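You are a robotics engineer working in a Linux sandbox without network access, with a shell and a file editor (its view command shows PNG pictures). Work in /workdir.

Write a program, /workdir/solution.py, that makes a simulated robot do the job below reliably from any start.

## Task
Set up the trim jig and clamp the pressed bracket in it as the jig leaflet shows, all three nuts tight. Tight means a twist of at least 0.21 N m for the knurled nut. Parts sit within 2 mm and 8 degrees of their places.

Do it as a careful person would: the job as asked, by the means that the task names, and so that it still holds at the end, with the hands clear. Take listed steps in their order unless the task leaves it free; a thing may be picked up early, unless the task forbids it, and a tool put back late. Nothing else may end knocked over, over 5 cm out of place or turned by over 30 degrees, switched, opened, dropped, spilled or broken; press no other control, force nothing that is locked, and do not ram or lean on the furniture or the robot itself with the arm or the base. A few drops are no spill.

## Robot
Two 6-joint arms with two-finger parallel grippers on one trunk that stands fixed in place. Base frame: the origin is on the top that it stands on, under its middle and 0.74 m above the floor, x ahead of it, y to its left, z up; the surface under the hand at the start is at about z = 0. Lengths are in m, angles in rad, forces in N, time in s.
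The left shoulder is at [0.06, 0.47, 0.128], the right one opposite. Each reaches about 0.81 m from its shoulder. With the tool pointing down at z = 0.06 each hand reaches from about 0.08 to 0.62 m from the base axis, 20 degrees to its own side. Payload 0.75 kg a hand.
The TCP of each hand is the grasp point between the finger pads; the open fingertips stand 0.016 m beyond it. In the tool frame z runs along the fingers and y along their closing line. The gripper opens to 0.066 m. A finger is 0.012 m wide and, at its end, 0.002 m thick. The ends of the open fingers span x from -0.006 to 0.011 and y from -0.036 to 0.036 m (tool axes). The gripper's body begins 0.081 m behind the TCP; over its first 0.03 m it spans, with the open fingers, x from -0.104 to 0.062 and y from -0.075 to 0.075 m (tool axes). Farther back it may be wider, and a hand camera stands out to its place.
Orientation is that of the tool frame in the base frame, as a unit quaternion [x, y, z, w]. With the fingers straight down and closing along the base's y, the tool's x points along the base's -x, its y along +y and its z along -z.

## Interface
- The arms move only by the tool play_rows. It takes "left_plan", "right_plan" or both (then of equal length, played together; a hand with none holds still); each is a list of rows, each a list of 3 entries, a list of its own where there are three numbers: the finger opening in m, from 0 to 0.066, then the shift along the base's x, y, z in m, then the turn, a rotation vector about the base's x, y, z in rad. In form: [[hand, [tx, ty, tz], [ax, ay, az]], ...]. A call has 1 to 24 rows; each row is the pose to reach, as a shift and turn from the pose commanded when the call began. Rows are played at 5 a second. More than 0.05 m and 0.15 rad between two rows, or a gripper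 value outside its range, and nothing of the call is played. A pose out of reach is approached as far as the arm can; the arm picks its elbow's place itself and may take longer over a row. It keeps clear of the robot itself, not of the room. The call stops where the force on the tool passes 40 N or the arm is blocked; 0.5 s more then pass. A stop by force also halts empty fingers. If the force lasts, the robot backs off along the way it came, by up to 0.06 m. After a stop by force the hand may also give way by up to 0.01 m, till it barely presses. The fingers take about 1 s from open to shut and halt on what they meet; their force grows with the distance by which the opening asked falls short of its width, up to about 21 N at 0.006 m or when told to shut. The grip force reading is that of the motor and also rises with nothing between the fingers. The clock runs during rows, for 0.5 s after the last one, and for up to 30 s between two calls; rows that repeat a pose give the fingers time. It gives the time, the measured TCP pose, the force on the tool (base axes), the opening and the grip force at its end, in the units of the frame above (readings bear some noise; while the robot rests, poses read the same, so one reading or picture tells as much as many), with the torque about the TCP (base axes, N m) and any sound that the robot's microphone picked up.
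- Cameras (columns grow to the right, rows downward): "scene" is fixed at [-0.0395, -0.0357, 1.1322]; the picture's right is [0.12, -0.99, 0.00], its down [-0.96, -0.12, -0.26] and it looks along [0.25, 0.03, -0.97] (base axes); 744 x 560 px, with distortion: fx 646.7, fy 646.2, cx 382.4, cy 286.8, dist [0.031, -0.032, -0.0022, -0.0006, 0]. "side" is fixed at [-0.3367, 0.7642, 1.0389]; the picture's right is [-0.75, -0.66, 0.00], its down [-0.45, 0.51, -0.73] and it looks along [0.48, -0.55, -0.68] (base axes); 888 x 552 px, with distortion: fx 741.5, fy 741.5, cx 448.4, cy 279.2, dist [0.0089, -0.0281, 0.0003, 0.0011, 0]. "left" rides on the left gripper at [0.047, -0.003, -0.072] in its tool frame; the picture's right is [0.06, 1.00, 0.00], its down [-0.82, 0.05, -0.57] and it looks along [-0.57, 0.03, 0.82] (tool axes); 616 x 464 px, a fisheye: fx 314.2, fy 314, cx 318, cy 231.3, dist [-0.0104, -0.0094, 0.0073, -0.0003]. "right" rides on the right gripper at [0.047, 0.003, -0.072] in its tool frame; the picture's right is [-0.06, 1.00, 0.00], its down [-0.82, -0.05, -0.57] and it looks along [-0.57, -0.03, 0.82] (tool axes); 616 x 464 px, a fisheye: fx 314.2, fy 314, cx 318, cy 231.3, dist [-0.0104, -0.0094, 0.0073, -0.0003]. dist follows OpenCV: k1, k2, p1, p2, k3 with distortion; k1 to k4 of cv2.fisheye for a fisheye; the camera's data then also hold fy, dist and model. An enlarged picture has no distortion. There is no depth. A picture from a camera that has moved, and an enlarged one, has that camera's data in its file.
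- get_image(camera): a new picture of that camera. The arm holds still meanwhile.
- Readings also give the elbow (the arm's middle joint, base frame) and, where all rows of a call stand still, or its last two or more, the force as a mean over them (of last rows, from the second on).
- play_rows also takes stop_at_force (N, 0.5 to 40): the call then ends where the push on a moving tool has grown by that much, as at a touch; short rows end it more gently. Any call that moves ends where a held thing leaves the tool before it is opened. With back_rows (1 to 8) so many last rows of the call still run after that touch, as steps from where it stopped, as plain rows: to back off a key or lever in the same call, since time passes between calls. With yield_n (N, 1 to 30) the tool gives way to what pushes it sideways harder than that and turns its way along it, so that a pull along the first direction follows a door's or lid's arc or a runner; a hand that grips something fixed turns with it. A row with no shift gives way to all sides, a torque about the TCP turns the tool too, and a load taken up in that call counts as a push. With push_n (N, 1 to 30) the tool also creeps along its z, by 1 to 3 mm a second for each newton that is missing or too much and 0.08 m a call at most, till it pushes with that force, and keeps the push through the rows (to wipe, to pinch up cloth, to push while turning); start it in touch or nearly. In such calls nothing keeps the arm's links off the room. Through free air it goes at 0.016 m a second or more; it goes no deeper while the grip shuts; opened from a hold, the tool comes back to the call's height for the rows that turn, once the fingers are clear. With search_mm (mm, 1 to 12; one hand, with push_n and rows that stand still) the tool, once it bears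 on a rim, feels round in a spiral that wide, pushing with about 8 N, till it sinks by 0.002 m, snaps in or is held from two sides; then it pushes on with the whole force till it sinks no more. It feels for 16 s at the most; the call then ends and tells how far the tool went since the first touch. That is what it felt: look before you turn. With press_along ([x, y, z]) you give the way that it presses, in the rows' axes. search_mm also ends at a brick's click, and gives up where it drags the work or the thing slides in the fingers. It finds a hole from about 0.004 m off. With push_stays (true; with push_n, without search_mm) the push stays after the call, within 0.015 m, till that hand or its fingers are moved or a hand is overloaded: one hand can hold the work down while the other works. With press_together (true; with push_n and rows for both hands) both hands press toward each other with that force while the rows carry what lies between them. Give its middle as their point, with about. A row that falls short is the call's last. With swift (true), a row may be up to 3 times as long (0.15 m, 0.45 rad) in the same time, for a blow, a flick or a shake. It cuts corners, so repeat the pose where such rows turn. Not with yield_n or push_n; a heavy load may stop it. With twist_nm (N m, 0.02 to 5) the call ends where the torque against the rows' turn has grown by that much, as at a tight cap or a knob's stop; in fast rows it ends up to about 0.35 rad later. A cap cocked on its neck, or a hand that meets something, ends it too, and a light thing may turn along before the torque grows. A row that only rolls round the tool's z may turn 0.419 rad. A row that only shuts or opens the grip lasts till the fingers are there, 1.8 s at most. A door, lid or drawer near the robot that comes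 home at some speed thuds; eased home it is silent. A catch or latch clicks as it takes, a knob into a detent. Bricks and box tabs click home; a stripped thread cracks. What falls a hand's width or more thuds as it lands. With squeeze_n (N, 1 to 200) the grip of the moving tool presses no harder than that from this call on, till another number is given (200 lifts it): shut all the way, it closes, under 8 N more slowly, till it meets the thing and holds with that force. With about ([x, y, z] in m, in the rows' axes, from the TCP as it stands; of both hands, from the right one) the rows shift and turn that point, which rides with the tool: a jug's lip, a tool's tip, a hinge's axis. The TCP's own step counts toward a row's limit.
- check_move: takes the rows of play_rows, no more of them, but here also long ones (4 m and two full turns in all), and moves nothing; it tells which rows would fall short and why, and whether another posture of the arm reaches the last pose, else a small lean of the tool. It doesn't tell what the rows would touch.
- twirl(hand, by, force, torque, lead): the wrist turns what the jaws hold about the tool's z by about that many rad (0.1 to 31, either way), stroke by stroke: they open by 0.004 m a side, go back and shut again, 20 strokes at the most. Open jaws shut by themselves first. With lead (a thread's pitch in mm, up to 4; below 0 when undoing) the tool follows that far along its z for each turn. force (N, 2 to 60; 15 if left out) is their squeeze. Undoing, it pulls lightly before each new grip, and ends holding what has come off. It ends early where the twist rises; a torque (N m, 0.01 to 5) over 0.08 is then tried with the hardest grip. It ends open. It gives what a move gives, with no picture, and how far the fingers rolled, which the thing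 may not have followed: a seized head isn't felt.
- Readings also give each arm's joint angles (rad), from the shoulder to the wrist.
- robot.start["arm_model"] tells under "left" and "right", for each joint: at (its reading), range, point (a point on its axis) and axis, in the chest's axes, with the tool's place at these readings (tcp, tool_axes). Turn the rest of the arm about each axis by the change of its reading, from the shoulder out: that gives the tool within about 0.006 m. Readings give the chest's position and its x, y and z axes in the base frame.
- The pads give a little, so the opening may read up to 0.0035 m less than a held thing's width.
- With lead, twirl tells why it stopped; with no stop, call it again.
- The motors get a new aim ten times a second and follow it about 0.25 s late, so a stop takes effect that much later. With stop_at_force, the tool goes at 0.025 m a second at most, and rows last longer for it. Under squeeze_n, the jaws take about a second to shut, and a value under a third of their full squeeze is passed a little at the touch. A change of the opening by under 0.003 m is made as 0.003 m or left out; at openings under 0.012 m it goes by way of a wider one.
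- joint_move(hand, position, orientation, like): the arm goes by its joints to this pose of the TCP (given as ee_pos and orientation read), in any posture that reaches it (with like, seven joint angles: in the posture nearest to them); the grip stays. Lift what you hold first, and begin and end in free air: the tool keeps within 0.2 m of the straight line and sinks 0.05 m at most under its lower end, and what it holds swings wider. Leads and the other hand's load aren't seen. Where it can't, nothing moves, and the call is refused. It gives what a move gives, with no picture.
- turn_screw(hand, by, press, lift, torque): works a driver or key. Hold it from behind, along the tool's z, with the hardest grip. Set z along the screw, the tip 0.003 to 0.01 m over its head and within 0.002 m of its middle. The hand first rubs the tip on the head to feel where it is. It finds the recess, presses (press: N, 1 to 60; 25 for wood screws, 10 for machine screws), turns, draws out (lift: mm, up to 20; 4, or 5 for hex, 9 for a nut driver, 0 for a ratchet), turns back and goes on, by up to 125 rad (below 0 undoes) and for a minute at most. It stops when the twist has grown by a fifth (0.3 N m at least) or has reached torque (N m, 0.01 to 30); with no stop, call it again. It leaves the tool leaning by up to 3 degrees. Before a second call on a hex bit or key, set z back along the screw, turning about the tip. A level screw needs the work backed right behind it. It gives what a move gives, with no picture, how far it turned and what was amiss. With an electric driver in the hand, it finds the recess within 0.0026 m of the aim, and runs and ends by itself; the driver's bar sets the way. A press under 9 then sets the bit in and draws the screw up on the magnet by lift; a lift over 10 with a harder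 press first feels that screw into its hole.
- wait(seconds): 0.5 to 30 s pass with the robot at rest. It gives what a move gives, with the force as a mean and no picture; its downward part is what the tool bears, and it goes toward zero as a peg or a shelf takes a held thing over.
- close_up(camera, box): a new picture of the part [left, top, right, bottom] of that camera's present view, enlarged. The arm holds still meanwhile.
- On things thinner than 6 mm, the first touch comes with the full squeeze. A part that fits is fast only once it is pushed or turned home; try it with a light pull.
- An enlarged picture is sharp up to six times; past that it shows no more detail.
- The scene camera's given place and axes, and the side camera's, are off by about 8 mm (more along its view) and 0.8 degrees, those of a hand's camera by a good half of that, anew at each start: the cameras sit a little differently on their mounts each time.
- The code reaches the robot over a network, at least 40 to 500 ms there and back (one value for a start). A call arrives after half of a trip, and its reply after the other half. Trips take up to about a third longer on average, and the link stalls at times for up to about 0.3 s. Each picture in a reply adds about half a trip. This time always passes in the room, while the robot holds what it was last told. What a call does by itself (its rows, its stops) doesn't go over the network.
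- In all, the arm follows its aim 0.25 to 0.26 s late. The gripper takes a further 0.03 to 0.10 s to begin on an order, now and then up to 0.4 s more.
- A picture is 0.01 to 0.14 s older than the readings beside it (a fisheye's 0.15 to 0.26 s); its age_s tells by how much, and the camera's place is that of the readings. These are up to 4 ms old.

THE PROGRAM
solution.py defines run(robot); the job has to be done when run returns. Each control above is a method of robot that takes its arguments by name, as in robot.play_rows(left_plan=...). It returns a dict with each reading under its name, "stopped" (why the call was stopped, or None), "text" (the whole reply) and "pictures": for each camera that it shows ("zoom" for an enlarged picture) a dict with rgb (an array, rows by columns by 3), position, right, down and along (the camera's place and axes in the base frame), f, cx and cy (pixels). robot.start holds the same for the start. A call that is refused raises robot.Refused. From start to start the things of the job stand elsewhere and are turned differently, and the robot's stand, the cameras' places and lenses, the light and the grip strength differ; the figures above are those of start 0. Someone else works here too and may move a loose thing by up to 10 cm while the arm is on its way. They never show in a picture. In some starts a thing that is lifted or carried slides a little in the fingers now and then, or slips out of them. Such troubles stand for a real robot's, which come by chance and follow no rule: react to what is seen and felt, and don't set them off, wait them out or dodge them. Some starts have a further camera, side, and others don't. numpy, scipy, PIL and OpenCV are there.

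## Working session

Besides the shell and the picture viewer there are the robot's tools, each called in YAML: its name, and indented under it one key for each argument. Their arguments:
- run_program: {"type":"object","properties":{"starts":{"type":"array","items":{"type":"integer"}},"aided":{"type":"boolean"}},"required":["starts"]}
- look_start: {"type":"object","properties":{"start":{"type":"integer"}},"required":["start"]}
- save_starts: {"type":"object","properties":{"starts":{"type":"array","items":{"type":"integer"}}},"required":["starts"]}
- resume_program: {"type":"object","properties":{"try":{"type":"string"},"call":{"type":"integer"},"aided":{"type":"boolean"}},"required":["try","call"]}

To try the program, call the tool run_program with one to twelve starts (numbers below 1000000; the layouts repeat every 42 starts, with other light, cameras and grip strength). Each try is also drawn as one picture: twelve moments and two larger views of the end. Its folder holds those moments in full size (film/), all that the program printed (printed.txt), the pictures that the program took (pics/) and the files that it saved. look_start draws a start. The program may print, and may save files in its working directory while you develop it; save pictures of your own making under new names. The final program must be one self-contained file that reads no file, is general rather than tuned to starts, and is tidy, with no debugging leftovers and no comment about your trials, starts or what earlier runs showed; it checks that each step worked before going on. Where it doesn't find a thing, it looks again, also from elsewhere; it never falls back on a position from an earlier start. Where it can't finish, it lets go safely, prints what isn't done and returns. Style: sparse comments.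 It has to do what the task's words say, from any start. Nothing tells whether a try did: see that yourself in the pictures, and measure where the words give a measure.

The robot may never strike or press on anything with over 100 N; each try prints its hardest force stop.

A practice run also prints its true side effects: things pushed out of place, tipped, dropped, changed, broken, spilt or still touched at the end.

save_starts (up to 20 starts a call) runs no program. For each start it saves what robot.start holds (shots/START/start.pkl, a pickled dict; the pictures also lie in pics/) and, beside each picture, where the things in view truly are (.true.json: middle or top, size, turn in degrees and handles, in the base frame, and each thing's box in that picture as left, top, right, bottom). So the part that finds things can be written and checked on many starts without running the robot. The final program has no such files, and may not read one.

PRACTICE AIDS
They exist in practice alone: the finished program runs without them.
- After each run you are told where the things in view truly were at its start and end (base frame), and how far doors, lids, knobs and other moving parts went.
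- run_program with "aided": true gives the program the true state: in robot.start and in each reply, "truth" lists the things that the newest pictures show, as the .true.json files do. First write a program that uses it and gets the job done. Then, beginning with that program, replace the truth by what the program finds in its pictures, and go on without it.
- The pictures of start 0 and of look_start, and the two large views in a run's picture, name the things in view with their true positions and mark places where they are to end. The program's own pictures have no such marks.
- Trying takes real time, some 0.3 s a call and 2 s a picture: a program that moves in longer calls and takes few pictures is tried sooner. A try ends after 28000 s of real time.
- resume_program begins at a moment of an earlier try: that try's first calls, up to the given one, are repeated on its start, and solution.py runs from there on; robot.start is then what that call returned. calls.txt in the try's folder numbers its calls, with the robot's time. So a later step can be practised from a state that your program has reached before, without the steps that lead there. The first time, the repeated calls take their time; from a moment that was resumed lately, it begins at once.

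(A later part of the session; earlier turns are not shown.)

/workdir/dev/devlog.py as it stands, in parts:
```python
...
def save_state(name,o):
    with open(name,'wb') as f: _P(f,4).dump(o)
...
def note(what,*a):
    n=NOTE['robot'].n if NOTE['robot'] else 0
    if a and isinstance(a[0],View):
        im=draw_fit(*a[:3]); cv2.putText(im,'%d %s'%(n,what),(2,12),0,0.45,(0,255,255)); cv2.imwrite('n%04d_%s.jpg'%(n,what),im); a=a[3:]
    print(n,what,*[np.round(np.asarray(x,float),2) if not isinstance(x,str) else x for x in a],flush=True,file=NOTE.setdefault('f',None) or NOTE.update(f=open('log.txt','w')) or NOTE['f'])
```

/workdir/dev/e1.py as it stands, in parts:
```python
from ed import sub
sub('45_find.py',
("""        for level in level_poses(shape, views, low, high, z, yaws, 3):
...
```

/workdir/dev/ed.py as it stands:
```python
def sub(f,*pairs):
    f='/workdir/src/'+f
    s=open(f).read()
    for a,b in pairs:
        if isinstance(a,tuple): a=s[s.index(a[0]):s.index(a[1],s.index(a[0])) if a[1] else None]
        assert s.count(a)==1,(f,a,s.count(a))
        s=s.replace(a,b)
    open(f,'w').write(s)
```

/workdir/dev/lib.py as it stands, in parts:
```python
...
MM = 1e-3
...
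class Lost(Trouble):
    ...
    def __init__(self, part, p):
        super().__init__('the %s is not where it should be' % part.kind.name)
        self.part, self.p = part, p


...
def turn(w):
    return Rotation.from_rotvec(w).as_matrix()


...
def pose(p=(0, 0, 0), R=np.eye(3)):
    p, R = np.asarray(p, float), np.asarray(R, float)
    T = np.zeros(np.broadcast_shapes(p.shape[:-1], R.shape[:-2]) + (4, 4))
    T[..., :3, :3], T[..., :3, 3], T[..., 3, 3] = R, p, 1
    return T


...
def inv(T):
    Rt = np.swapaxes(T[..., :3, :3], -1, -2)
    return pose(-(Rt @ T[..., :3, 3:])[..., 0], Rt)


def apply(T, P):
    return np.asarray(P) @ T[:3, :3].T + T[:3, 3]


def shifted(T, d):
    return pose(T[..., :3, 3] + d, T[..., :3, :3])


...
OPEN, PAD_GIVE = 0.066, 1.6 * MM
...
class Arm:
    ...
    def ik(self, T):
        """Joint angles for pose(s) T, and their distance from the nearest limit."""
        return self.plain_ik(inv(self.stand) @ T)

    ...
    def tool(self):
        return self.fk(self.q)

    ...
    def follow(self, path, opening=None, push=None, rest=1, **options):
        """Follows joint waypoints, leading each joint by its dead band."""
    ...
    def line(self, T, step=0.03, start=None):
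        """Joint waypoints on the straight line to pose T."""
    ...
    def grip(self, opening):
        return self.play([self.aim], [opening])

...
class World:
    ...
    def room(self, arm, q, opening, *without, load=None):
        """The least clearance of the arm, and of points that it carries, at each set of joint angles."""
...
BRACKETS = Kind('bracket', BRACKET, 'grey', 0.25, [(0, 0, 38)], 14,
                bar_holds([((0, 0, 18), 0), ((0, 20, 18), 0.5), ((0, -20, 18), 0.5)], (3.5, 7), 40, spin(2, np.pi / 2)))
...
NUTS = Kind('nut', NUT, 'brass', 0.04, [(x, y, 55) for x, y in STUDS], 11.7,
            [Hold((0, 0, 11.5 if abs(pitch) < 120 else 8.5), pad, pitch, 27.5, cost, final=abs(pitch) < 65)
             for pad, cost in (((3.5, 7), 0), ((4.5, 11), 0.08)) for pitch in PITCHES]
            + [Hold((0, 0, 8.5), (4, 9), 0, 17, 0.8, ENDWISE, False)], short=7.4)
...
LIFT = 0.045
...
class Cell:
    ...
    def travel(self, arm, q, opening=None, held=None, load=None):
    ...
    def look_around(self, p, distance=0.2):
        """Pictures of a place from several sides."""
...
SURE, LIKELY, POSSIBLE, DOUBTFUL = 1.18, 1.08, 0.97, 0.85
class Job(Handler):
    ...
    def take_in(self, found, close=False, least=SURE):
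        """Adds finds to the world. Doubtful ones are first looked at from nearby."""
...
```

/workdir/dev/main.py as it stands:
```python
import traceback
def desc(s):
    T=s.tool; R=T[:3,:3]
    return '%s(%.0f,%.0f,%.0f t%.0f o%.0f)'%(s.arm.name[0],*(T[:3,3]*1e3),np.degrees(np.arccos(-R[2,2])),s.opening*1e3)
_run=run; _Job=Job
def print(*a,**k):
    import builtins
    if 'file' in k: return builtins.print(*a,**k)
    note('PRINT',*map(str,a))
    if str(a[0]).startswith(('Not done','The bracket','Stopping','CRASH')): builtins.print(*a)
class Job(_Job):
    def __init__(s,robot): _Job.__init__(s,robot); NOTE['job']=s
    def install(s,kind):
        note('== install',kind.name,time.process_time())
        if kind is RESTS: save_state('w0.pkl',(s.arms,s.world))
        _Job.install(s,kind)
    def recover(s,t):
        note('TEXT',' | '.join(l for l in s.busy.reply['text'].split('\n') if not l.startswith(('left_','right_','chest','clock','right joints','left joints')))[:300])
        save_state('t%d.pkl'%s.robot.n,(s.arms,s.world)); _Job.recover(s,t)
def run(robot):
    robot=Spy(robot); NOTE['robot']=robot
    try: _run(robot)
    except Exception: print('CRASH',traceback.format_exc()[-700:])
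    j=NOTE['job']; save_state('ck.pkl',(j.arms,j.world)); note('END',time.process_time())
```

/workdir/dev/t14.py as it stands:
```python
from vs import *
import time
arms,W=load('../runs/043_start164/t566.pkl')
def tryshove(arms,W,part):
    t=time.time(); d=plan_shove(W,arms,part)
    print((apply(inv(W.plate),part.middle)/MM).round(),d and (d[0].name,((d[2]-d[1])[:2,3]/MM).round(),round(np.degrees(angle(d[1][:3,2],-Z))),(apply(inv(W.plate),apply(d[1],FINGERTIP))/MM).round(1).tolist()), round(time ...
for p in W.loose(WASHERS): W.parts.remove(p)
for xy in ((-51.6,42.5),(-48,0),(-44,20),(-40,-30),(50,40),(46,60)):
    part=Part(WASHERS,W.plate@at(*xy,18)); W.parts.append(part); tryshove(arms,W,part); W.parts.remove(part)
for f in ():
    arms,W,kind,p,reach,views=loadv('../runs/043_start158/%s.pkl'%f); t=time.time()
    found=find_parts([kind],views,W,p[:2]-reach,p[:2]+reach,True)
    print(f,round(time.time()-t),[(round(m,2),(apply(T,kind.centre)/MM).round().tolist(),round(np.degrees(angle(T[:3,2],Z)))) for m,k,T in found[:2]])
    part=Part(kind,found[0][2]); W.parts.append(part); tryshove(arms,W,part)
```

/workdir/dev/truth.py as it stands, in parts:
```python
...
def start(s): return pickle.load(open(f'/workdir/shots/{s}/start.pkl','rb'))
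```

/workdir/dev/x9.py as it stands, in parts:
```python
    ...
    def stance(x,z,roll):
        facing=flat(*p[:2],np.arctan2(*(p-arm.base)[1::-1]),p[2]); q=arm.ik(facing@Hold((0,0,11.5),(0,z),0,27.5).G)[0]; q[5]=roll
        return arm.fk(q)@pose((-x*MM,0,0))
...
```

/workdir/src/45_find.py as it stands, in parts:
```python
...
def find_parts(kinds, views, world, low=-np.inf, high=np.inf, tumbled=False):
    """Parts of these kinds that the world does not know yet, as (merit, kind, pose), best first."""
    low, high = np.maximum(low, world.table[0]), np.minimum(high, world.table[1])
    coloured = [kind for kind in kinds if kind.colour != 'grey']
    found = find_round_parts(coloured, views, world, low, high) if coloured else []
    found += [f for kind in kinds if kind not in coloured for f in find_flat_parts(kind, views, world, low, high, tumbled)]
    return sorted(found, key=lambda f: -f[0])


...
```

```bash
cd /workdir/dev; cat > e_tmp.py <<'E'
from ed import sub
sub('45_find.py',
("""    return sorted(found, key=lambda f: -f[0])
""","""    found.sort(key=lambda f: -f[0])
    middles = np.array([apply(T, kind.centre) for _, kind, T in found])
    return [f for i, f in enumerate(found) if (np.linalg.norm(middles[:i] - middles[i], axis=1) > 5 * MM).all()]
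"""))
E
python3 e_tmp.py; cat > stress4.py <<'E'
import random
_Job2=Job
class Job(_Job2):
    """drops parts on purpose into tight spots (practice only)"""
    def __init__(s,robot):
        _Job2.__init__(s,robot); s.rng=random.Random(int(1e6*abs(robot.start['left_ee_pos'][0]+robot.start['right_ft_force'][0])))
        s.left={'strap':2,'washer':4}
    def put(s,part,hold,stance):
        k=part.kind.name; arm=stance.arm
        if s.left.get(k) and stance.place.seat is not None:
            s.left[k]-=1
            load=apply(inv(hold.G),part.kind.skin)
            if k=='strap':
                T=shifted(arm.tool,(s.rng.uniform(-.02,.02),s.rng.uniform(-.02,.02),0.02))
                T[:3,:3]=turn(T[:3,0]*s.rng.choice([-0.8,0.8]))@T[:3,:3]
                q,m=arm.ik(T)
                if m>0 and s.world.room(arm,q,0.024,part).min()>0.005: arm.follow(arm.line(T),rest=3)
            else:
                s.travel(arm,arm.ik(shifted(stance.tool,LIFT*Z))[0],held=part,load=load)
                side=s.rng.choice([-1,-1,1])
                p=apply(s.world.plate,np.array([side*s.rng.uniform(48,56),s.rng.uniform(-50,50) if side<0 else s.rng.choice([-1,1])*s.rng.uniform(40,70),95])*MM)
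                arm.follow(arm.line(pose(p,arm.tool[:3,:3])),rest=3)
            note('DROP',k,0,arm.tool[:3,3]/MM,apply(inv(s.world.plate),arm.tool[:3,3])/MM)
            arm.grip(min(arm.width+0.008,OPEN)); arm.grip(0.0)
            if arm.width<3*MM: return False,hold
        return _Job2.put(s,part,hold,stance)
    def search_near(s,kind,p,reach,close=False):
        views=s.look_around(p,0.2 if kind is not BRACKETS else 0.25)
        if not close: save_state('v%d.pkl'%s.robot.n,(s.arms,s.world,kind,p,reach,[dict({k:x for k,x in v.__dict__.items() if k!='cache'}) for v in views]))
        s.take_in(find_parts([kind],views,s.world,p[:2]-reach,p[:2]+reach,True),close,LIKELY if close else SURE)
    def step(s,kind):
        return s.robot.n<950 and kind is not NUTS and _Job2.step(s,kind)
E
cd ..; python3 dev/build.py dev/devlog.py dev/main.py dev/stress4.py; cp -r src keep/src_044; cd dev; sed -i "s/^for f in ():/for f in ('v485',):/; s/for xy in .*/for xy in ():/" t14.py; python3 t14.py; python3 m20.py 3 2>&1 | tail -3
```

```text
2429 lines
v485 20 [(np.float32(1.15), [406.0, -404.0, 27.0], 89), (np.float64(1.04), [411.0, -405.0, 20.0], 66)]
[  78. -245.   27.] ('right', array([-6., 23.]), 17, [[75.4, -258.4, 32.6], [84.5, -255.8, 32.6]]) 0.4
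washer       tilt   0 cost 1.86 0.6s r(321,-252,32 t0 o39)>r(275,38,71 t0 o39)
nut          tilt  90 cost 2.53 0.9s r(224,-302,21 t31 o34)>r(269,37,83 t62 o42)
cpu 32.788613701
```

run_program:
  starts: [169,171,173,176]

```text
start 169: the program ran to its end; ended at 1095 s after 508 calls; force stops 0; side effects: none; picture: runs/044_start169/film.png
truly, at the start (base frame, m): black rest button middle [0.079, 0.245, 0.016], turned 57.0 degrees; black rest button middle [0.351, 0.403, 0.016], turned -81.0 degrees; black rest button middle [0.489, 0.317, 0.016], turned 169.0 degrees; brass locating pin middle [0.091, 0.024, 0.023], turned -134.0 degrees; brass locating pin middle [0.179, 0.368, 0.023], turned -147.0 degrees; red guide post middle [0.421, 0.34, 0.036], turned 57.0 degrees; red guide post middle [0.475, 0.085, 0.036], turned 115.0 degrees; blue heel post middle [0.172, 0.197, 0.02], turned 61.0 degrees; blue heel post middle [0.225, 0.398, 0.02], turned -175.0 degrees; blue heel post middle [0.222, 0.302, 0.02], turned 36.0 degrees; pressed seat bracket middle [0.414, -0.508, 0.015], turned 22.0 degrees; clamp strap middle [0.431, -0.277, 0.02], turned -99.0 degrees; thick washer middle [0.35, -0.264, 0.017], turned -99.0 degrees; clamp strap middle [0.424, -0.322, 0.02], turned -99.0 degrees; thick washer middle [0.343, -0.309, 0.017], turned -99.0 degrees; clamp strap middle [0.416, -0.368, 0.02], turned -99.0 degrees
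truly, at the end (base frame, m): black rest button middle [0.303, 0.046, 0.022], turned -124.0 degrees; black rest button middle [0.367, -0.05, 0.022], turned -110.0 degrees; black rest button middle [0.303, -0.146, 0.022], turned 5.0 degrees; brass locating pin middle [0.367, -0.146, 0.029], turned 165.0 degrees; brass locating pin middle [0.367, 0.046, 0.029], turned 51.0 degrees; red guide post middle [0.335, 0.078, 0.042], turned 55.0 degrees; red guide post middle [0.335, -0.177, 0.042], turned 145.0 degrees; blue heel post middle [0.239, 0.046, 0.026], turned -119.0 degrees; blue heel post middle [0.239, -0.146, 0.026], turned 52.0 degrees; blue heel post middle [0.431, -0.05, 0.026], turned 7.0 degrees; pressed seat bracket middle [0.334, -0.05, 0.053], turned -90.0 degrees; clamp strap middle [0.269, -0.145, 0.046], turned -90.0 degrees; thick washer middle [0.399, -0.05, 0.053], turned 127.0 degrees; clamp strap middle [0.269, 0.046, 0.046], turned -90.0 degrees; thick washer middle [0.271, 0.046, 0.053], turned 112.0 degrees; clamp strap middle [0.402, -0.05, 0.046], turned 90.0 degrees
Stopping: not every nut could be put in its place.
Not done: 3 x nut to be seated, 3 x nut to be tightened.

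start 171: the program ran to its end; ended at 1116 s after 515 calls; force stops 0; side effects: none; picture: runs/044_start171/film.png
truly, at the start (base frame, m): black rest button middle [0.13, 0.21, 0.016], turned 88.0 degrees; black rest button middle [0.467, -0.003, 0.016], turned -138.0 degrees; black rest button middle [0.389, 0.345, 0.016], turned 176.0 degrees; brass locating pin middle [0.603, 0.251, 0.023], turned 146.0 degrees; brass locating pin middle [0.473, 0.36, 0.023], turned 64.0 degrees; red guide post middle [0.402, 0.092, 0.028], turned -5.0 degrees; red guide post middle [0.367, 0.328, 0.01], turned -179.0 degrees; blue heel post middle [0.114, 0.093, 0.02], turned 63.0 degrees; blue heel post middle [0.465, 0.051, 0.02], turned 41.0 degrees; blue heel post middle [0.16, -0.068, 0.02], turned 18.0 degrees; pressed seat bracket middle [0.352, -0.485, 0.015], turned 29.0 degrees; clamp strap middle [0.408, -0.239, 0.02], turned -84.0 degrees; thick washer middle [0.327, -0.248, 0.017], turned -84.0 degrees; clamp strap middle [0.413, -0.285, 0.02], turned -84.0 degrees; thick washer middle [0.331, -0.294, 0.017], turned -84.0 degrees; clamp strap middle [0.418, -0.331, 0.02], turned -84.0 degrees
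truly, at the end (base frame, m): black rest button middle [0.303, 0.046, 0.022], turned 79.0 degrees; black rest button middle [0.303, -0.146, 0.022], turned -147.0 degrees; black rest button middle [0.367, -0.05, 0.022], turned 141.0 degrees; brass locating pin middle [0.367, -0.146, 0.029], turned 123.0 degrees; brass locating pin middle [0.367, 0.047, 0.029], turned -124.0 degrees; red guide post middle [0.335, -0.178, 0.042], turned -144.0 degrees; red guide post middle [0.335, 0.078, 0.042], turned -11.0 degrees; blue heel post middle [0.239, 0.046, 0.026], turned -142.0 degrees; blue heel post middle [0.431, -0.05, 0.026], turned 13.0 degrees; blue heel post middle [0.239, -0.146, 0.026], turned 15.0 degrees; pressed seat bracket middle [0.335, -0.05, 0.053], turned -90.0 degrees; clamp strap middle [0.269, 0.047, 0.046], turned -90.0 degrees; thick washer middle [0.271, 0.046, 0.053], turned -173.0 degrees; clamp strap middle [0.402, -0.05, 0.046], turned 91.0 degrees; thick washer middle [0.271, -0.146, 0.053], turned -130.0 degrees; clamp strap middle [0.269, -0.146, 0.046], turned -89.0 degrees
Stopping: not every nut could be put in its place.
Not done: 3 x nut to be seated, 3 x nut to be tightened.

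start 173: the program ran to its end; ended at 1174 s after 525 calls; force stops 0; side effects: none; picture: runs/044_start173/film.png
truly, at the start (base frame, m): black rest button middle [0.48, 0.124, 0.016], turned -105.0 degrees; black rest button middle [0.398, 0.389, 0.016], turned 73.0 degrees; black rest button middle [0.49, 0.038, 0.011], turned 89.0 degrees; brass locating pin middle [0.394, 0.336, 0.023], turned -66.0 degrees; brass locating pin middle [0.178, -0.015, 0.023], turned -29.0 degrees; red guide post middle [0.186, 0.218, 0.036], turned -77.0 degrees; red guide post middle [0.477, -0.182, 0.036], turned 21.0 degrees; blue heel post middle [0.116, 0.132, 0.02], turned 128.0 degrees; blue heel post middle [0.469, -0.083, 0.02], turned -28.0 degrees; blue heel post middle [0.544, 0.203, 0.02], turned 134.0 degrees; pressed seat bracket middle [0.354, -0.498, 0.015], turned 54.0 degrees; clamp strap middle [0.409, -0.249, 0.02], turned -90.0 degrees; thick washer middle [0.327, -0.249, 0.017], turned -90.0 degrees; clamp strap middle [0.409, -0.295, 0.02], turned -90.0 degrees; thick washer middle [0.327, -0.295, 0.017], turned -90.0 degrees; clamp strap middle [0.409, -0.341, 0.02], turned -90.0 degrees
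truly, at the end (base frame, m): black rest button middle [0.367, -0.05, 0.022], turned -151.0 degrees; black rest button middle [0.303, 0.046, 0.022], turned 59.0 degrees; black rest button middle [0.303, -0.146, 0.022], turned -162.0 degrees; brass locating pin middle [0.367, 0.046, 0.029], turned -8.0 degrees; brass locating pin middle [0.367, -0.146, 0.029], turned 104.0 degrees; red guide post middle [0.335, 0.078, 0.042], turned -78.0 degrees; red guide post middle [0.335, -0.178, 0.042], turned -37.0 degrees; blue heel post middle [0.239, 0.046, 0.026], turned -54.0 degrees; blue heel post middle [0.239, -0.146, 0.026], turned 138.0 degrees; blue heel post middle [0.431, -0.05, 0.026], turned -167.0 degrees; pressed seat bracket middle [0.335, -0.05, 0.053], turned -90.0 degrees; clamp strap middle [0.269, 0.046, 0.046], turned -91.0 degrees; thick washer middle [0.271, -0.146, 0.053], turned 134.0 degrees; clamp strap middle [0.402, -0.05, 0.046], turned 90.0 degrees; thick washer middle [0.271, 0.046, 0.053], turned 128.0 degrees; clamp strap middle [0.268, -0.146, 0.046], turned -90.0 degrees
Stopping: not every nut could be put in its place.
Not done: 3 x nut to be seated, 3 x nut to be tightened.

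start 176: the program ran to its end; ended at 1425 s after 586 calls; force stops 0; side effects: none; picture: runs/044_start176/film.png
truly, at the start (base frame, m): black rest button middle [0.31, 0.411, 0.016], turned 89.0 degrees; black rest button middle [0.242, 0.178, 0.023], turned -169.0 degrees; black rest button middle [0.536, 0.325, 0.016], turned 151.0 degrees; brass locating pin middle [0.29, 0.31, 0.023], turned 51.0 degrees; brass locating pin middle [0.479, 0.096, 0.015], turned 103.0 degrees; red guide post middle [0.092, 0.096, 0.036], turned 131.0 degrees; red guide post middle [0.181, 0.383, 0.036], turned -86.0 degrees; blue heel post middle [0.485, 0.221, 0.02], turned -75.0 degrees; blue heel post middle [0.501, 0.277, 0.02], turned -51.0 degrees; blue heel post middle [0.09, 0.032, 0.02], turned 81.0 degrees; pressed seat bracket middle [0.435, -0.497, 0.015], turned -118.0 degrees; clamp strap middle [0.411, -0.245, 0.02], turned -91.0 degrees; thick washer middle [0.329, -0.244, 0.017], turned -91.0 degrees; clamp strap middle [0.41, -0.291, 0.02], turned -91.0 degrees; thick washer middle [0.328, -0.29, 0.017], turned -91.0 degrees; clamp strap middle [0.409, -0.337, 0.02], turned -91.0 degrees
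truly, at the end (base frame, m): black rest button middle [0.303, 0.046, 0.022], turned 103.0 degrees; black rest button middle [0.303, -0.146, 0.022], turned -109.0 degrees; black rest button middle [0.367, -0.05, 0.022], turned 119.0 degrees; brass locating pin middle [0.367, 0.046, 0.029], turned 79.0 degrees; brass locating pin middle [0.367, -0.146, 0.029], turned -91.0 degrees; red guide post middle [0.335, 0.078, 0.042], turned 115.0 degrees; red guide post middle [0.335, -0.178, 0.042], turned 17.0 degrees; blue heel post middle [0.431, -0.05, 0.026], turned -76.0 degrees; blue heel post middle [0.239, 0.046, 0.026], turned 143.0 degrees; blue heel post middle [0.239, -0.146, 0.026], turned 110.0 degrees; pressed seat bracket middle [0.335, -0.051, 0.053], turned -90.0 degrees; clamp strap middle [0.269, -0.146, 0.046], turned -90.0 degrees; thick washer middle [0.271, -0.146, 0.053], turned -128.0 degrees; clamp strap middle [0.401, -0.051, 0.046], turned 90.0 degrees; thick washer middle [0.399, -0.05, 0.053], turned 99.0 degrees; clamp strap middle [0.27, 0.046, 0.046], turned 90.0 degrees
Stopping: not every nut could be put in its place.
Not done: 3 x nut to be seated, 3 x nut to be tightened.
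```

```bash
cd /workdir; for r in runs/044_*; do echo $r; grep -E "DROP|TROUBLE|find|shoved" $r/log.txt | awk '$1>250' | cut -c1-120 | sed 's/is not where it should be/lost/' | grep -v TROUBLE; done
```

```text
runs/044_start169
275 DROP strap 0.0 [ 426.28 -276.6   132.2 ] [  91.65 -225.16  132.2 ]
289 find strap 1.21 [ 434.13 -278.18   20.34] 0.0
347 DROP washer 0.0 [283.19 -50.83  95.11] [-51.28   0.71  95.11]
360 find washer 0.94 [359.14   4.5   67.84] 98.4
370 find washer 0.96 [368.99  22.06  53.12] 59.79
370 find washer 0.95 [369.1   13.48  53.05] 60.3
370 find washer 0.93 [370.     7.74  51.44] 60.11
370 find washer 0.9 [370.02  -0.82  51.74] 59.42
370 find washer 0.89 [368.99  28.77  42.21] 9.52
370 find washer 0.88 [369.03 -25.06  42.44] 12.15
370 find washer 0.87 [366.76  48.24  50.9 ] 8.74
370 find washer 0.86 [400.6  -44.54  60.52] 2.38
370 find washer 0.86 [370.58 -11.2   53.41] 60.66
370 find washer 0.86 [191.62 -92.6   19.9 ] 9.68
379 find washer 1.28 [209.45 -87.94  11.54] 90.0
389 DROP washer 0.0 [385.65  -1.61  95.23] [51.22 49.87 95.23]
402 find washer 1.38 [397.86  -3.98  19.98] 0.0
411 DROP washer 0.0 [283.37 -45.45  89.76] [-51.09   6.09  89.76]
424 find washer 1.33 [244.32 -45.7   20.08] 0.0
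432 DROP washer 0.0 [283.8  -92.32  95.19] [-50.69 -40.77  95.19]
445 find washer 1.36 [254.67 -91.02  19.96] 0.0
runs/044_start171
253 find guide post 1.34 [156.96 -63.13  10.41] 90.0
346 DROP washer 0.0 [ 392.22 -119.2    95.86] [ 55.64 -64.36  95.86]
359 find washer 1.34 [ 411.61 -106.26   20.09] 0.0
369 DROP washer 0.0 [288.11 -36.68  98.11] [-49.43  16.93  98.11]
382 find washer 1.26 [252.51 -40.61  20.11] 2.04
391 DROP washer 0.0 [389.12  -3.76  96.74] [51.18 51.03 96.74]
404 find washer 1.28 [403.62  -4.68  20.57] 2.51
413 DROP washer 0.0 [393.12  -6.56  89.27] [55.21 48.28 89.27]
426 find washer 1.3 [393.81   0.42  24.24] 17.57
468 shoved [ 0.99  0.07 -2.86  1.78 -2.12 -0.63] [19.5  33.77  0.  ] 17.19
480 find washer 1.3 [415.21  19.17  20.13] 0.0
runs/044_start173
280 DROP strap 0.0 [ 401.   -248.39  127.22] [  66.75 -199.79  127.22]
294 find strap 1.08 [ 410.54 -248.09   20.38] 0.0
303 find strap 1.11 [ 410.45 -248.18   20.88] 2.29
361 DROP washer 0.0 [282.58 -97.23  94.38] [-50.99 -48.1   94.38]
375 find washer 1.15 [288.57 -94.98  43.09] 0.52
384 find washer 1.12 [288.54 -94.96  43.16] 0.94
396 DROP washer 0.0 [278.2  -33.97  95.36] [-55.1   15.17  95.36]
410 find washer 0.97 [377.02 -73.3   55.37] 91.4
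419 find washer 0.98 [ 377.57 -100.52   36.13] 88.11
419 find washer 0.97 [ 377.63 -115.34   36.5 ] 88.15
419 find washer 0.86 [414.28 -49.07  52.65] 0.0
419 find washer 0.91 [173.76 -67.21  18.96] 8.39
428 find washer 1.2 [225.68 -27.21  29.77] 90.19
438 DROP washer 0.0 [380.94  11.03  94.62] [47.84 59.72 94.62]
453 find washer 1.27 [416.44   9.78  20.01] 0.0
495 shoved [-0.5   0.5  -1.21  7.96  2.45  1.62] [ 0. 24.  0.] 0.0
508 find washer 1.24 [225.41 -14.33  20.11] 0.0
runs/044_start176
306 DROP strap 0.0 [ 401.09 -255.6    96.78] [  71.01 -195.85   96.78]
320 find strap 1.17 [ 408.29 -266.76   20.47] 0.0
329 find strap 1.16 [ 408.43 -266.8    20.91] 4.23
338 DROP strap 0.0 [ 406.48 -339.71   97.41] [  77.79 -279.86   97.41]
351 find strap 1.07 [ 404.36 -381.01    8.79] 0.0
360 find strap 1.04 [ 404.4  -381.08    8.89] 0.0
360 find strap 1.0 [ 376.05 -384.44    6.98] 2.33
360 find strap 0.96 [ 436.14 -378.97    5.13] 0.0
360 find strap 0.95 [ 412.54 -380.26    5.55] 2.86
360 find strap 1.04 [ 375.84 -384.52    6.68] 2.6
369 find strap 1.11 [ 404.1  -379.3     7.88] 18.29
406 shoved [ 0.08 -0.22 -0.92  0.56  5.54 -4.51] [  0. -24.   0.] 28.65
417 find strap 1.17 [ 405.17 -403.26    5.13] 0.0
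426 find strap 1.19 [ 405.17 -403.22    5.03] 0.0
450 DROP washer 0.0 [282.68 -60.01  94.54] [-50.6   -2.24  94.54]
463 find washer 1.28 [282.72 -41.35  29.53] 75.75
472 DROP washer 0.0 [ 281.25 -101.61   94.52] [-51.34 -43.85  94.52]
485 find washer 1.24 [281.02 -95.94  29.61] 90.43
494 DROP washer 0.0 [386.75   3.58  93.65] [52.41 63.05 93.65]
508 find washer 1.28 [398.16   7.55  19.98] 0.0
518 DROP washer 0.0 [ 387.03 -130.41   96.16] [ 54.9  -70.91  96.16]
532 find washer 1.23 [ 405.29 -181.9    19.96] 0.0
```

```bash
cd /workdir; cat src/00_head.py src/10_arm.py
```

```text
"""Sets up the trim jig and clamps the bracket in it, in the leaflet's order."""
from contextlib import suppress
from copy import copy
from functools import cache
from itertools import islice, product

import cv2
import numpy as np
from numpy.lib.stride_tricks import sliding_window_view
from scipy.ndimage import grey_dilation, grey_opening, map_coordinates
from scipy.optimize import least_squares
from scipy.spatial.transform import Rotation

MM = 1e-3
X, Y, Z = np.eye(3)
DOWN = np.diag([-1.0, 1.0, -1.0])


class Trouble(Exception):
    """A step did not work out."""


class Lost(Trouble):
    """A part is not where it was taken to be."""

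    def __init__(self, part, p):
        super().__init__('the %s is not where it should be' % part.kind.name)
        self.part, self.p = part, p


# ---------------------------------------------------------------- poses

def unit(v):
    return v / np.maximum(np.linalg.norm(v, axis=-1, keepdims=True), 1e-12)


def turn(w):
    return Rotation.from_rotvec(w).as_matrix()


def turn_of(R):
    return Rotation.from_matrix(R).as_rotvec()


def spin(axis, a):
    """Rotation(s) by a about coordinate axis 0, 1 or 2."""
    a = np.asarray(a, float)
    R = np.zeros(a.shape + (3, 3))
    i, j = (axis + 1) % 3, (axis + 2) % 3
    R[..., axis, axis] = 1
    R[..., i, i] = R[..., j, j] = np.cos(a)
    R[..., j, i] = np.sin(a)
    R[..., i, j] = -np.sin(a)
    return R


def pose(p=(0, 0, 0), R=np.eye(3)):
    p, R = np.asarray(p, float), np.asarray(R, float)
    T = np.zeros(np.broadcast_shapes(p.shape[:-1], R.shape[:-2]) + (4, 4))
    T[..., :3, :3], T[..., :3, 3], T[..., 3, 3] = R, p, 1
    return T


def flat(x, y, yaw, z=0.0):
    return pose((x, y, z), spin(2, yaw))


def inv(T):
    Rt = np.swapaxes(T[..., :3, :3], -1, -2)
    return pose(-(Rt @ T[..., :3, 3:])[..., 0], Rt)


def apply(T, P):
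    return np.asarray(P) @ T[:3, :3].T + T[:3, 3]


def shifted(T, d):
    return pose(T[..., :3, 3] + d, T[..., :3, :3])


def twist(x):
    return pose(x[:3], turn(x[3:6]))


def yaw_of(T):
    return np.arctan2(T[1, 0], T[0, 0])


def angle(a, b):
    return np.arccos(np.clip(unit(a) @ unit(b), -1, 1))


def frame_along(z, x=X):
    """Rotation whose third axis is z and whose first axis is nearest to x."""
    z = unit(np.asarray(z, float))
    y = np.cross(z, x if abs(unit(x) @ z) < 0.999 else Y)
    y = unit(y)
    return np.column_stack([np.cross(y, z), y, z])
# ---------------------------------------------------------------- arms

UPPER, CRANK, FOREARM, HAND = 0.3, 0.0595, 0.3, 0.1998
Q_LOW = np.array([-2.6, -1.5, 0.50, -2.2, 0.22, -2.93])
Q_HIGH = np.array([2.6, 1.16, 2.85, 2.2, 2.10, 2.93])
OPEN, PAD_GIVE = 0.066, 1.6 * MM
SLIP = np.array([0.9, 1.5, 1.5, 2.2, 2.0, 1.5]) * MM
TRUST = np.array([0.7, 0.8, 0.7, 0.5, 0.5, 0.5])
SUBSETS = (np.arange(1, 64)[:, None] >> np.arange(6) & 1).astype(bool)


class Arm:
    """One arm. Joint angles and poses are the calibrated ones; those of the robot's own model are called plain."""

    def __init__(self, robot, name):
        self.robot, self.name = robot, name
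        start = robot.start
        model = start['arm_model'][name]
        chest = np.array(start['chest position'])
        self.base = np.array(model['point'][1]) + np.round(chest, 3)
        self.side = np.sign(self.base[1])
        self.signs = np.array([-1, 1, 1, -1, 1, -1.0]) if model['axis'][0][2] < 0 else np.ones(6)
        tool = pose(np.array(model['tcp']) + chest, np.array(model['tool_axes']).T)
        self.nominal_mount = inv(tool) @ given_pose(start['pictures'][name])
        self.nominal_mount[:3, :3] = Rotation.from_matrix(self.nominal_mount[:3, :3]).as_matrix()
        self.offsets, self.mount_error, self.stand = np.zeros(6), np.zeros(6), np.eye(4)
        self.opening = min(start[name + '_grip_width'], OPEN)
        self.load, self.drags = 0.0, [0.05]
        self.read(start)
        self.lose_track()

    def plain_links(self, q):
        """Frames of the upper arm, the forearm and the tool."""
        R1 = spin(2, q[..., 0]) @ spin(1, q[..., 1])
        R2 = R1 @ spin(1, q[..., 2])
        R = R2 @ spin(2, q[..., 3]) @ spin(1, q[..., 4]) @ spin(2, q[..., 5])
        elbow = self.base + R1 @ np.array([CRANK, 0, UPPER])
        tcp = elbow + R2[..., 2] * FOREARM + R[..., 2] * HAND
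        return pose(self.base, R1), pose(elbow, R2), pose(tcp, R)

    def links(self, q):
        return [self.stand @ T for T in self.plain_links(q)]

    def plain_fk(self, q):
        return self.plain_links(np.asarray(q))[2]

    def fk(self, q):
        return self.stand @ self.plain_fk(q)

    def ik(self, T):
        """Joint angles for pose(s) T, and their distance from the nearest limit."""
        return self.plain_ik(inv(self.stand) @ T)

    def plain_ik(self, T):
        R = T[..., :3, :3]
        w = T[..., :3, 3] - R[..., 2] * HAND - self.base
        upper, crank = np.hypot(UPPER, CRANK), np.arctan2(CRANK, UPPER)
        cos = ((w ** 2).sum(-1) - upper ** 2 - FOREARM ** 2) / (2 * upper * FOREARM)
        bend = np.arccos(np.clip(cos, -1, 1))
        q0 = np.arctan2(w[..., 1], w[..., 0])
        q1 = (np.arctan2(np.hypot(w[..., 0], w[..., 1]), w[..., 2]) - crank
              - np.arctan2(FOREARM * np.sin(bend), upper + FOREARM * np.cos(bend)))
        M = np.swapaxes(spin(2, q0) @ spin(1, q1 + bend + crank), -1, -2) @ R
        q = np.stack([q0, q1, bend + crank, np.arctan2(M[..., 1, 2], M[..., 0, 2]),
                      np.arccos(np.clip(M[..., 2, 2], -1, 1)),
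                      np.arctan2(M[..., 2, 1], -M[..., 2, 0])], -1)
        return q, np.minimum(q - Q_LOW, Q_HIGH - q).min(-1)

    def jacobian(self, q, point=None):
        upper, fore, tool = self.links(q)
        point = tool[:3, 3] if point is None else point
        wrist = fore[:3, 3] + fore[:3, 2] * FOREARM
        axes = np.array([Z, fore[:3, 1], fore[:3, 1], fore[:3, 2],
                         fore[:3, :3] @ spin(2, q[3])[:, 1], tool[:3, 2]])
        pivots = np.array([upper[:3, 3], upper[:3, 3], fore[:3, 3], wrist, wrist, wrist])
        return np.vstack([np.cross(axes, point - pivots).T, axes.T])

    @property
    def q(self):
        return self.reading + self.offsets

    @property
    def tool(self):
        return self.fk(self.q)

    @property
    def mount(self):
        return pose(self.mount_error[:3]) @ self.nominal_mount @ pose(R=turn(self.mount_error[3:]))

    def read(self, reply):
        q = np.delete(reply[self.name + '_joint angles'], 2) * self.signs
        J = self.jacobian(q)[:3]
        miss = reply[self.name + '_ee_pos'] - self.plain_fk(q)[:3, 3]
        self.reading = q + np.linalg.solve(J.T @ J + 0.02 * np.eye(6), J.T @ miss)
        self.width = reply[self.name + '_grip_width']
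        self.torque = np.array(reply[self.name + '_wrist_torque'])
        self.reply = reply

    def slack(self, q):
        """How far each joint hangs from its aim under gravity, and half its dead band."""
        _, fore, tool = self.plain_links(q)
        out = spin(2, q[0])[:, 0]
        elbow, tip = (fore[:3, 3] - self.base) @ out, (tool[:3, 3] - self.base) @ out
        wrist = elbow + FOREARM * fore[:3, 2] @ out
        torque = 9.81 * (0.65 * elbow + 0.845 * wrist + 0.30 * tip) - 6.0
        sag = np.array([0.3, 22.5 + 3.3 * torque, 6.0, 0.5, 0.3, 0.3]) * MM
        band = np.array([3.2, 19.5 + 2.0 * torque, 8.0, 3.0, 3.6, 3.4]) * MM
        return sag + self.give(q, -9.81 * self.load * Z), band

    def give(self, q, force, point=None):
        """Joint deflection under a force on the tool."""
        return self.jacobian(q, point)[:3].T @ force / np.array([250, 265, 227, 80, 90, 60.0])

    def sync(self, q):
        """Goes to q by an absolute move, after which the commanded pose is known."""
        aim = q - self.offsets - self.slack(q)[0]
        T = self.plain_fk(aim)
        self.read(self.robot.joint_move(
            hand=self.name, position=T[:3, 3].tolist(), like=np.insert(aim * self.signs, 2, 0).tolist(),
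            orientation=Rotation.from_matrix(T[:3, :3]).as_quat().tolist()))
        self.aim, self.command, self.wander, self.lost = aim, T, np.zeros(6), False

    def lose_track(self):
        """After a move that the robot ended itself, the commanded pose can only be guessed."""
        self.aim = self.reading - self.slack(self.q)[0]
        self.command, self.wander, self.lost = self.plain_fk(self.aim), np.zeros(6), True

    def play(self, aims, openings=None, **options):
        """Plays joint aims as rows. Returns why the call was stopped, or None."""
        openings = [self.opening] * len(aims) if openings is None else openings
        steps, last = [], self.aim
        for aim, opening in zip(aims, openings):
            n, most = int(abs(aim[5] - last[5])) + 1, 0.146 if (aim - last)[:5].any() else 0.41
            while True:
                between = np.linspace(last, aim, n + 1)
                T = self.plain_fk(between)
                excess = max(np.linalg.norm(np.diff(T[:, :3, 3], axis=0), axis=1).max() / 0.048,
                             np.linalg.norm(turn_of((T[1:] @ inv(T[:-1]))[:, :3, :3]), axis=1).max() / most)
                if excess <= 1:
                    break
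                n = max(n + 1, int(n * excess))
            steps += [(q, opening) for q in between[1:]]
            last = aim
        for i in range(0, len(steps), 24):
            A, chunk = self.command, steps[i:i + 24]
            rows = [[float(opening), (B[:3, 3] - A[:3, 3]).round(4).tolist(),
                     turn_of(B[:3, :3] @ A[:3, :3].T).round(4).tolist()]
                    for B, opening in ((self.plain_fk(aim), opening) for aim, opening in chunk)]
            self.read(self.robot.play_rows(**{self.name + '_plan': rows}, **options))
            self.aim, self.opening = chunk[-1]
            self.command = pose(A[:3, 3] + rows[-1][1], turn(rows[-1][2]) @ A[:3, :3])
            if self.reply['stopped'] or 'out of reach' in self.reply['text']:
                self.lose_track()
                return self.reply['stopped'] or 'out of reach'
        return None

    def aim_for(self, q, way):
        """The aim that drags each joint to q in the given direction."""
        sag, band = self.slack(q)
        return q - self.offsets - sag - self.wander + way * band

    def follow(self, path, opening=None, push=None, rest=1, **options):
        """Follows joint waypoints, leading each joint by its dead band."""
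        aims, last, way = [], self.q, np.zeros(6)
        for q in path:
            moving = np.abs(q - last) > 0.6 * MM
            way = np.where(moving, np.sign(q - last), way)
            if not aims:
                aims.append(self.aim_for(last, 0.8 * way))
            aims.append(self.aim_for(q, way))
            last = np.where(moving, q, last)
        if push is not None:
            aims += [aims[-1] + self.give(q, push) * f for f in (0.5, 1.0)]
        aims += [aims[-1]] * rest
        stopped = self.play(aims, None if opening is None else [opening] * len(aims), **options)
        if push is None and not stopped:
            self.learn(q, way)
        return stopped

    def learn(self, q, way):
        limit = np.inf if self.lost else 15 * MM
        self.wander = np.clip(self.wander + (self.q - q) * np.abs(way) * TRUST, -limit, limit)

    def line(self, T, step=0.03, start=None):
        """Joint waypoints on the straight line to pose T."""
        A = self.tool if start is None else start
        d, w = T[:3, 3] - A[:3, 3], turn_of(T[:3, :3] @ A[:3, :3].T)
        n = int(max(np.linalg.norm(d) / step, np.linalg.norm(w) / (3 * step))) + 1
        f = np.arange(1, n + 1)[:, None] / n
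        q, margin = self.ik(pose(A[:3, 3] + f * d, turn(f * w) @ A[:3, :3]))
        if margin.min() < -0.09:
            raise Trouble('a pose is out of reach')
        return list(q)

    def miss(self, T, point):
        return np.r_[apply(T, point) - apply(self.tool, point), turn_of(T[:3, :3] @ self.tool[:3, :3].T)]

    def nudge(self, T, point, tolerance):
        """One small move toward T. Joints stick and slip, so only those that are worth it are moved."""
        J = self.jacobian(self.q, apply(self.tool, point))
        Jw, error = J / tolerance[:, None], self.miss(T, point) / tolerance
        best = (np.inf, None, None)
        for joints in SUBSETS:
            step = np.zeros(6)
            step[joints] = np.linalg.solve(Jw[:, joints].T @ Jw[:, joints] + np.eye(joints.sum()) * 100,
                                           Jw[:, joints].T @ error)
            aim = np.where(joints, self.aim_for(self.q + step, np.sign(step)), self.aim)
            travel = np.linalg.norm(J[:3] @ (aim - self.aim))
            cost = (((Jw @ step - error) ** 2).sum() + ((Jw * SLIP * joints) ** 2).sum()
                    + min(travel, 0.015) * 0.06 * MM / tolerance[0] ** 2)
            best = min(best, (cost, step, aim), key=lambda b: b[0])
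        goal = self.q + best[1]
        stopped = self.play([best[2]] * 2)
        if not stopped:
            self.learn(goal, np.sign(best[1]))
        return stopped

    def settle(self, T, point=(0, 0, 0), across=0.6 * MM, along=1.0 * MM, lean=0.015, tries=8):
        """Small corrections till the given point of the tool is where pose T puts it."""
        for _ in range(tries + 1):
            miss = self.miss(T, point)
            if np.hypot(*miss[:2]) < across and abs(miss[2]) < along and np.linalg.norm(miss[3:]) < lean:
                return True
            if _ == tries or self.nudge(T, point, np.array([across, across, along, lean, lean, lean])):
                return False

    def dip(self, depth, point, force):
        """Lowers a point of the tool by the shoulder alone, then presses and stirs it so that it finds a chamfer."""
        q, way, tip = self.q, np.eye(6)[1], apply(self.tool, point)
        step = way * depth / -self.jacobian(q, tip)[2, 1]
        aims = [self.aim_for(q + f * step, way) for f in (0, 0.5, 1)]
        stirs = [self.give(q, -min(k / 2 + 0.5, 1) * force * Z, tip) + self.give(q, stir * spin(2, 1.2 * k) @ X, tip) * (1 - way)
                 for k, stir in enumerate([0] * 2 + [2.0] * 3 + [3.5] * 11 + [1.5, 0, 0])]
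        return self.play(aims + [aims[-1] + stir for stir in stirs])

    def roll(self, to, **options):
        return self.play([np.r_[self.aim[:5], to - self.offsets[5]]] * 2, **options)

    def grip(self, opening):
        return self.play([self.aim], [opening])

    def holds(self, width):
        """Whether the shut fingers have something of about this width between them."""
        return self.opening == 0 and abs(self.width + PAD_GIVE - width) < 3.5 * MM
```

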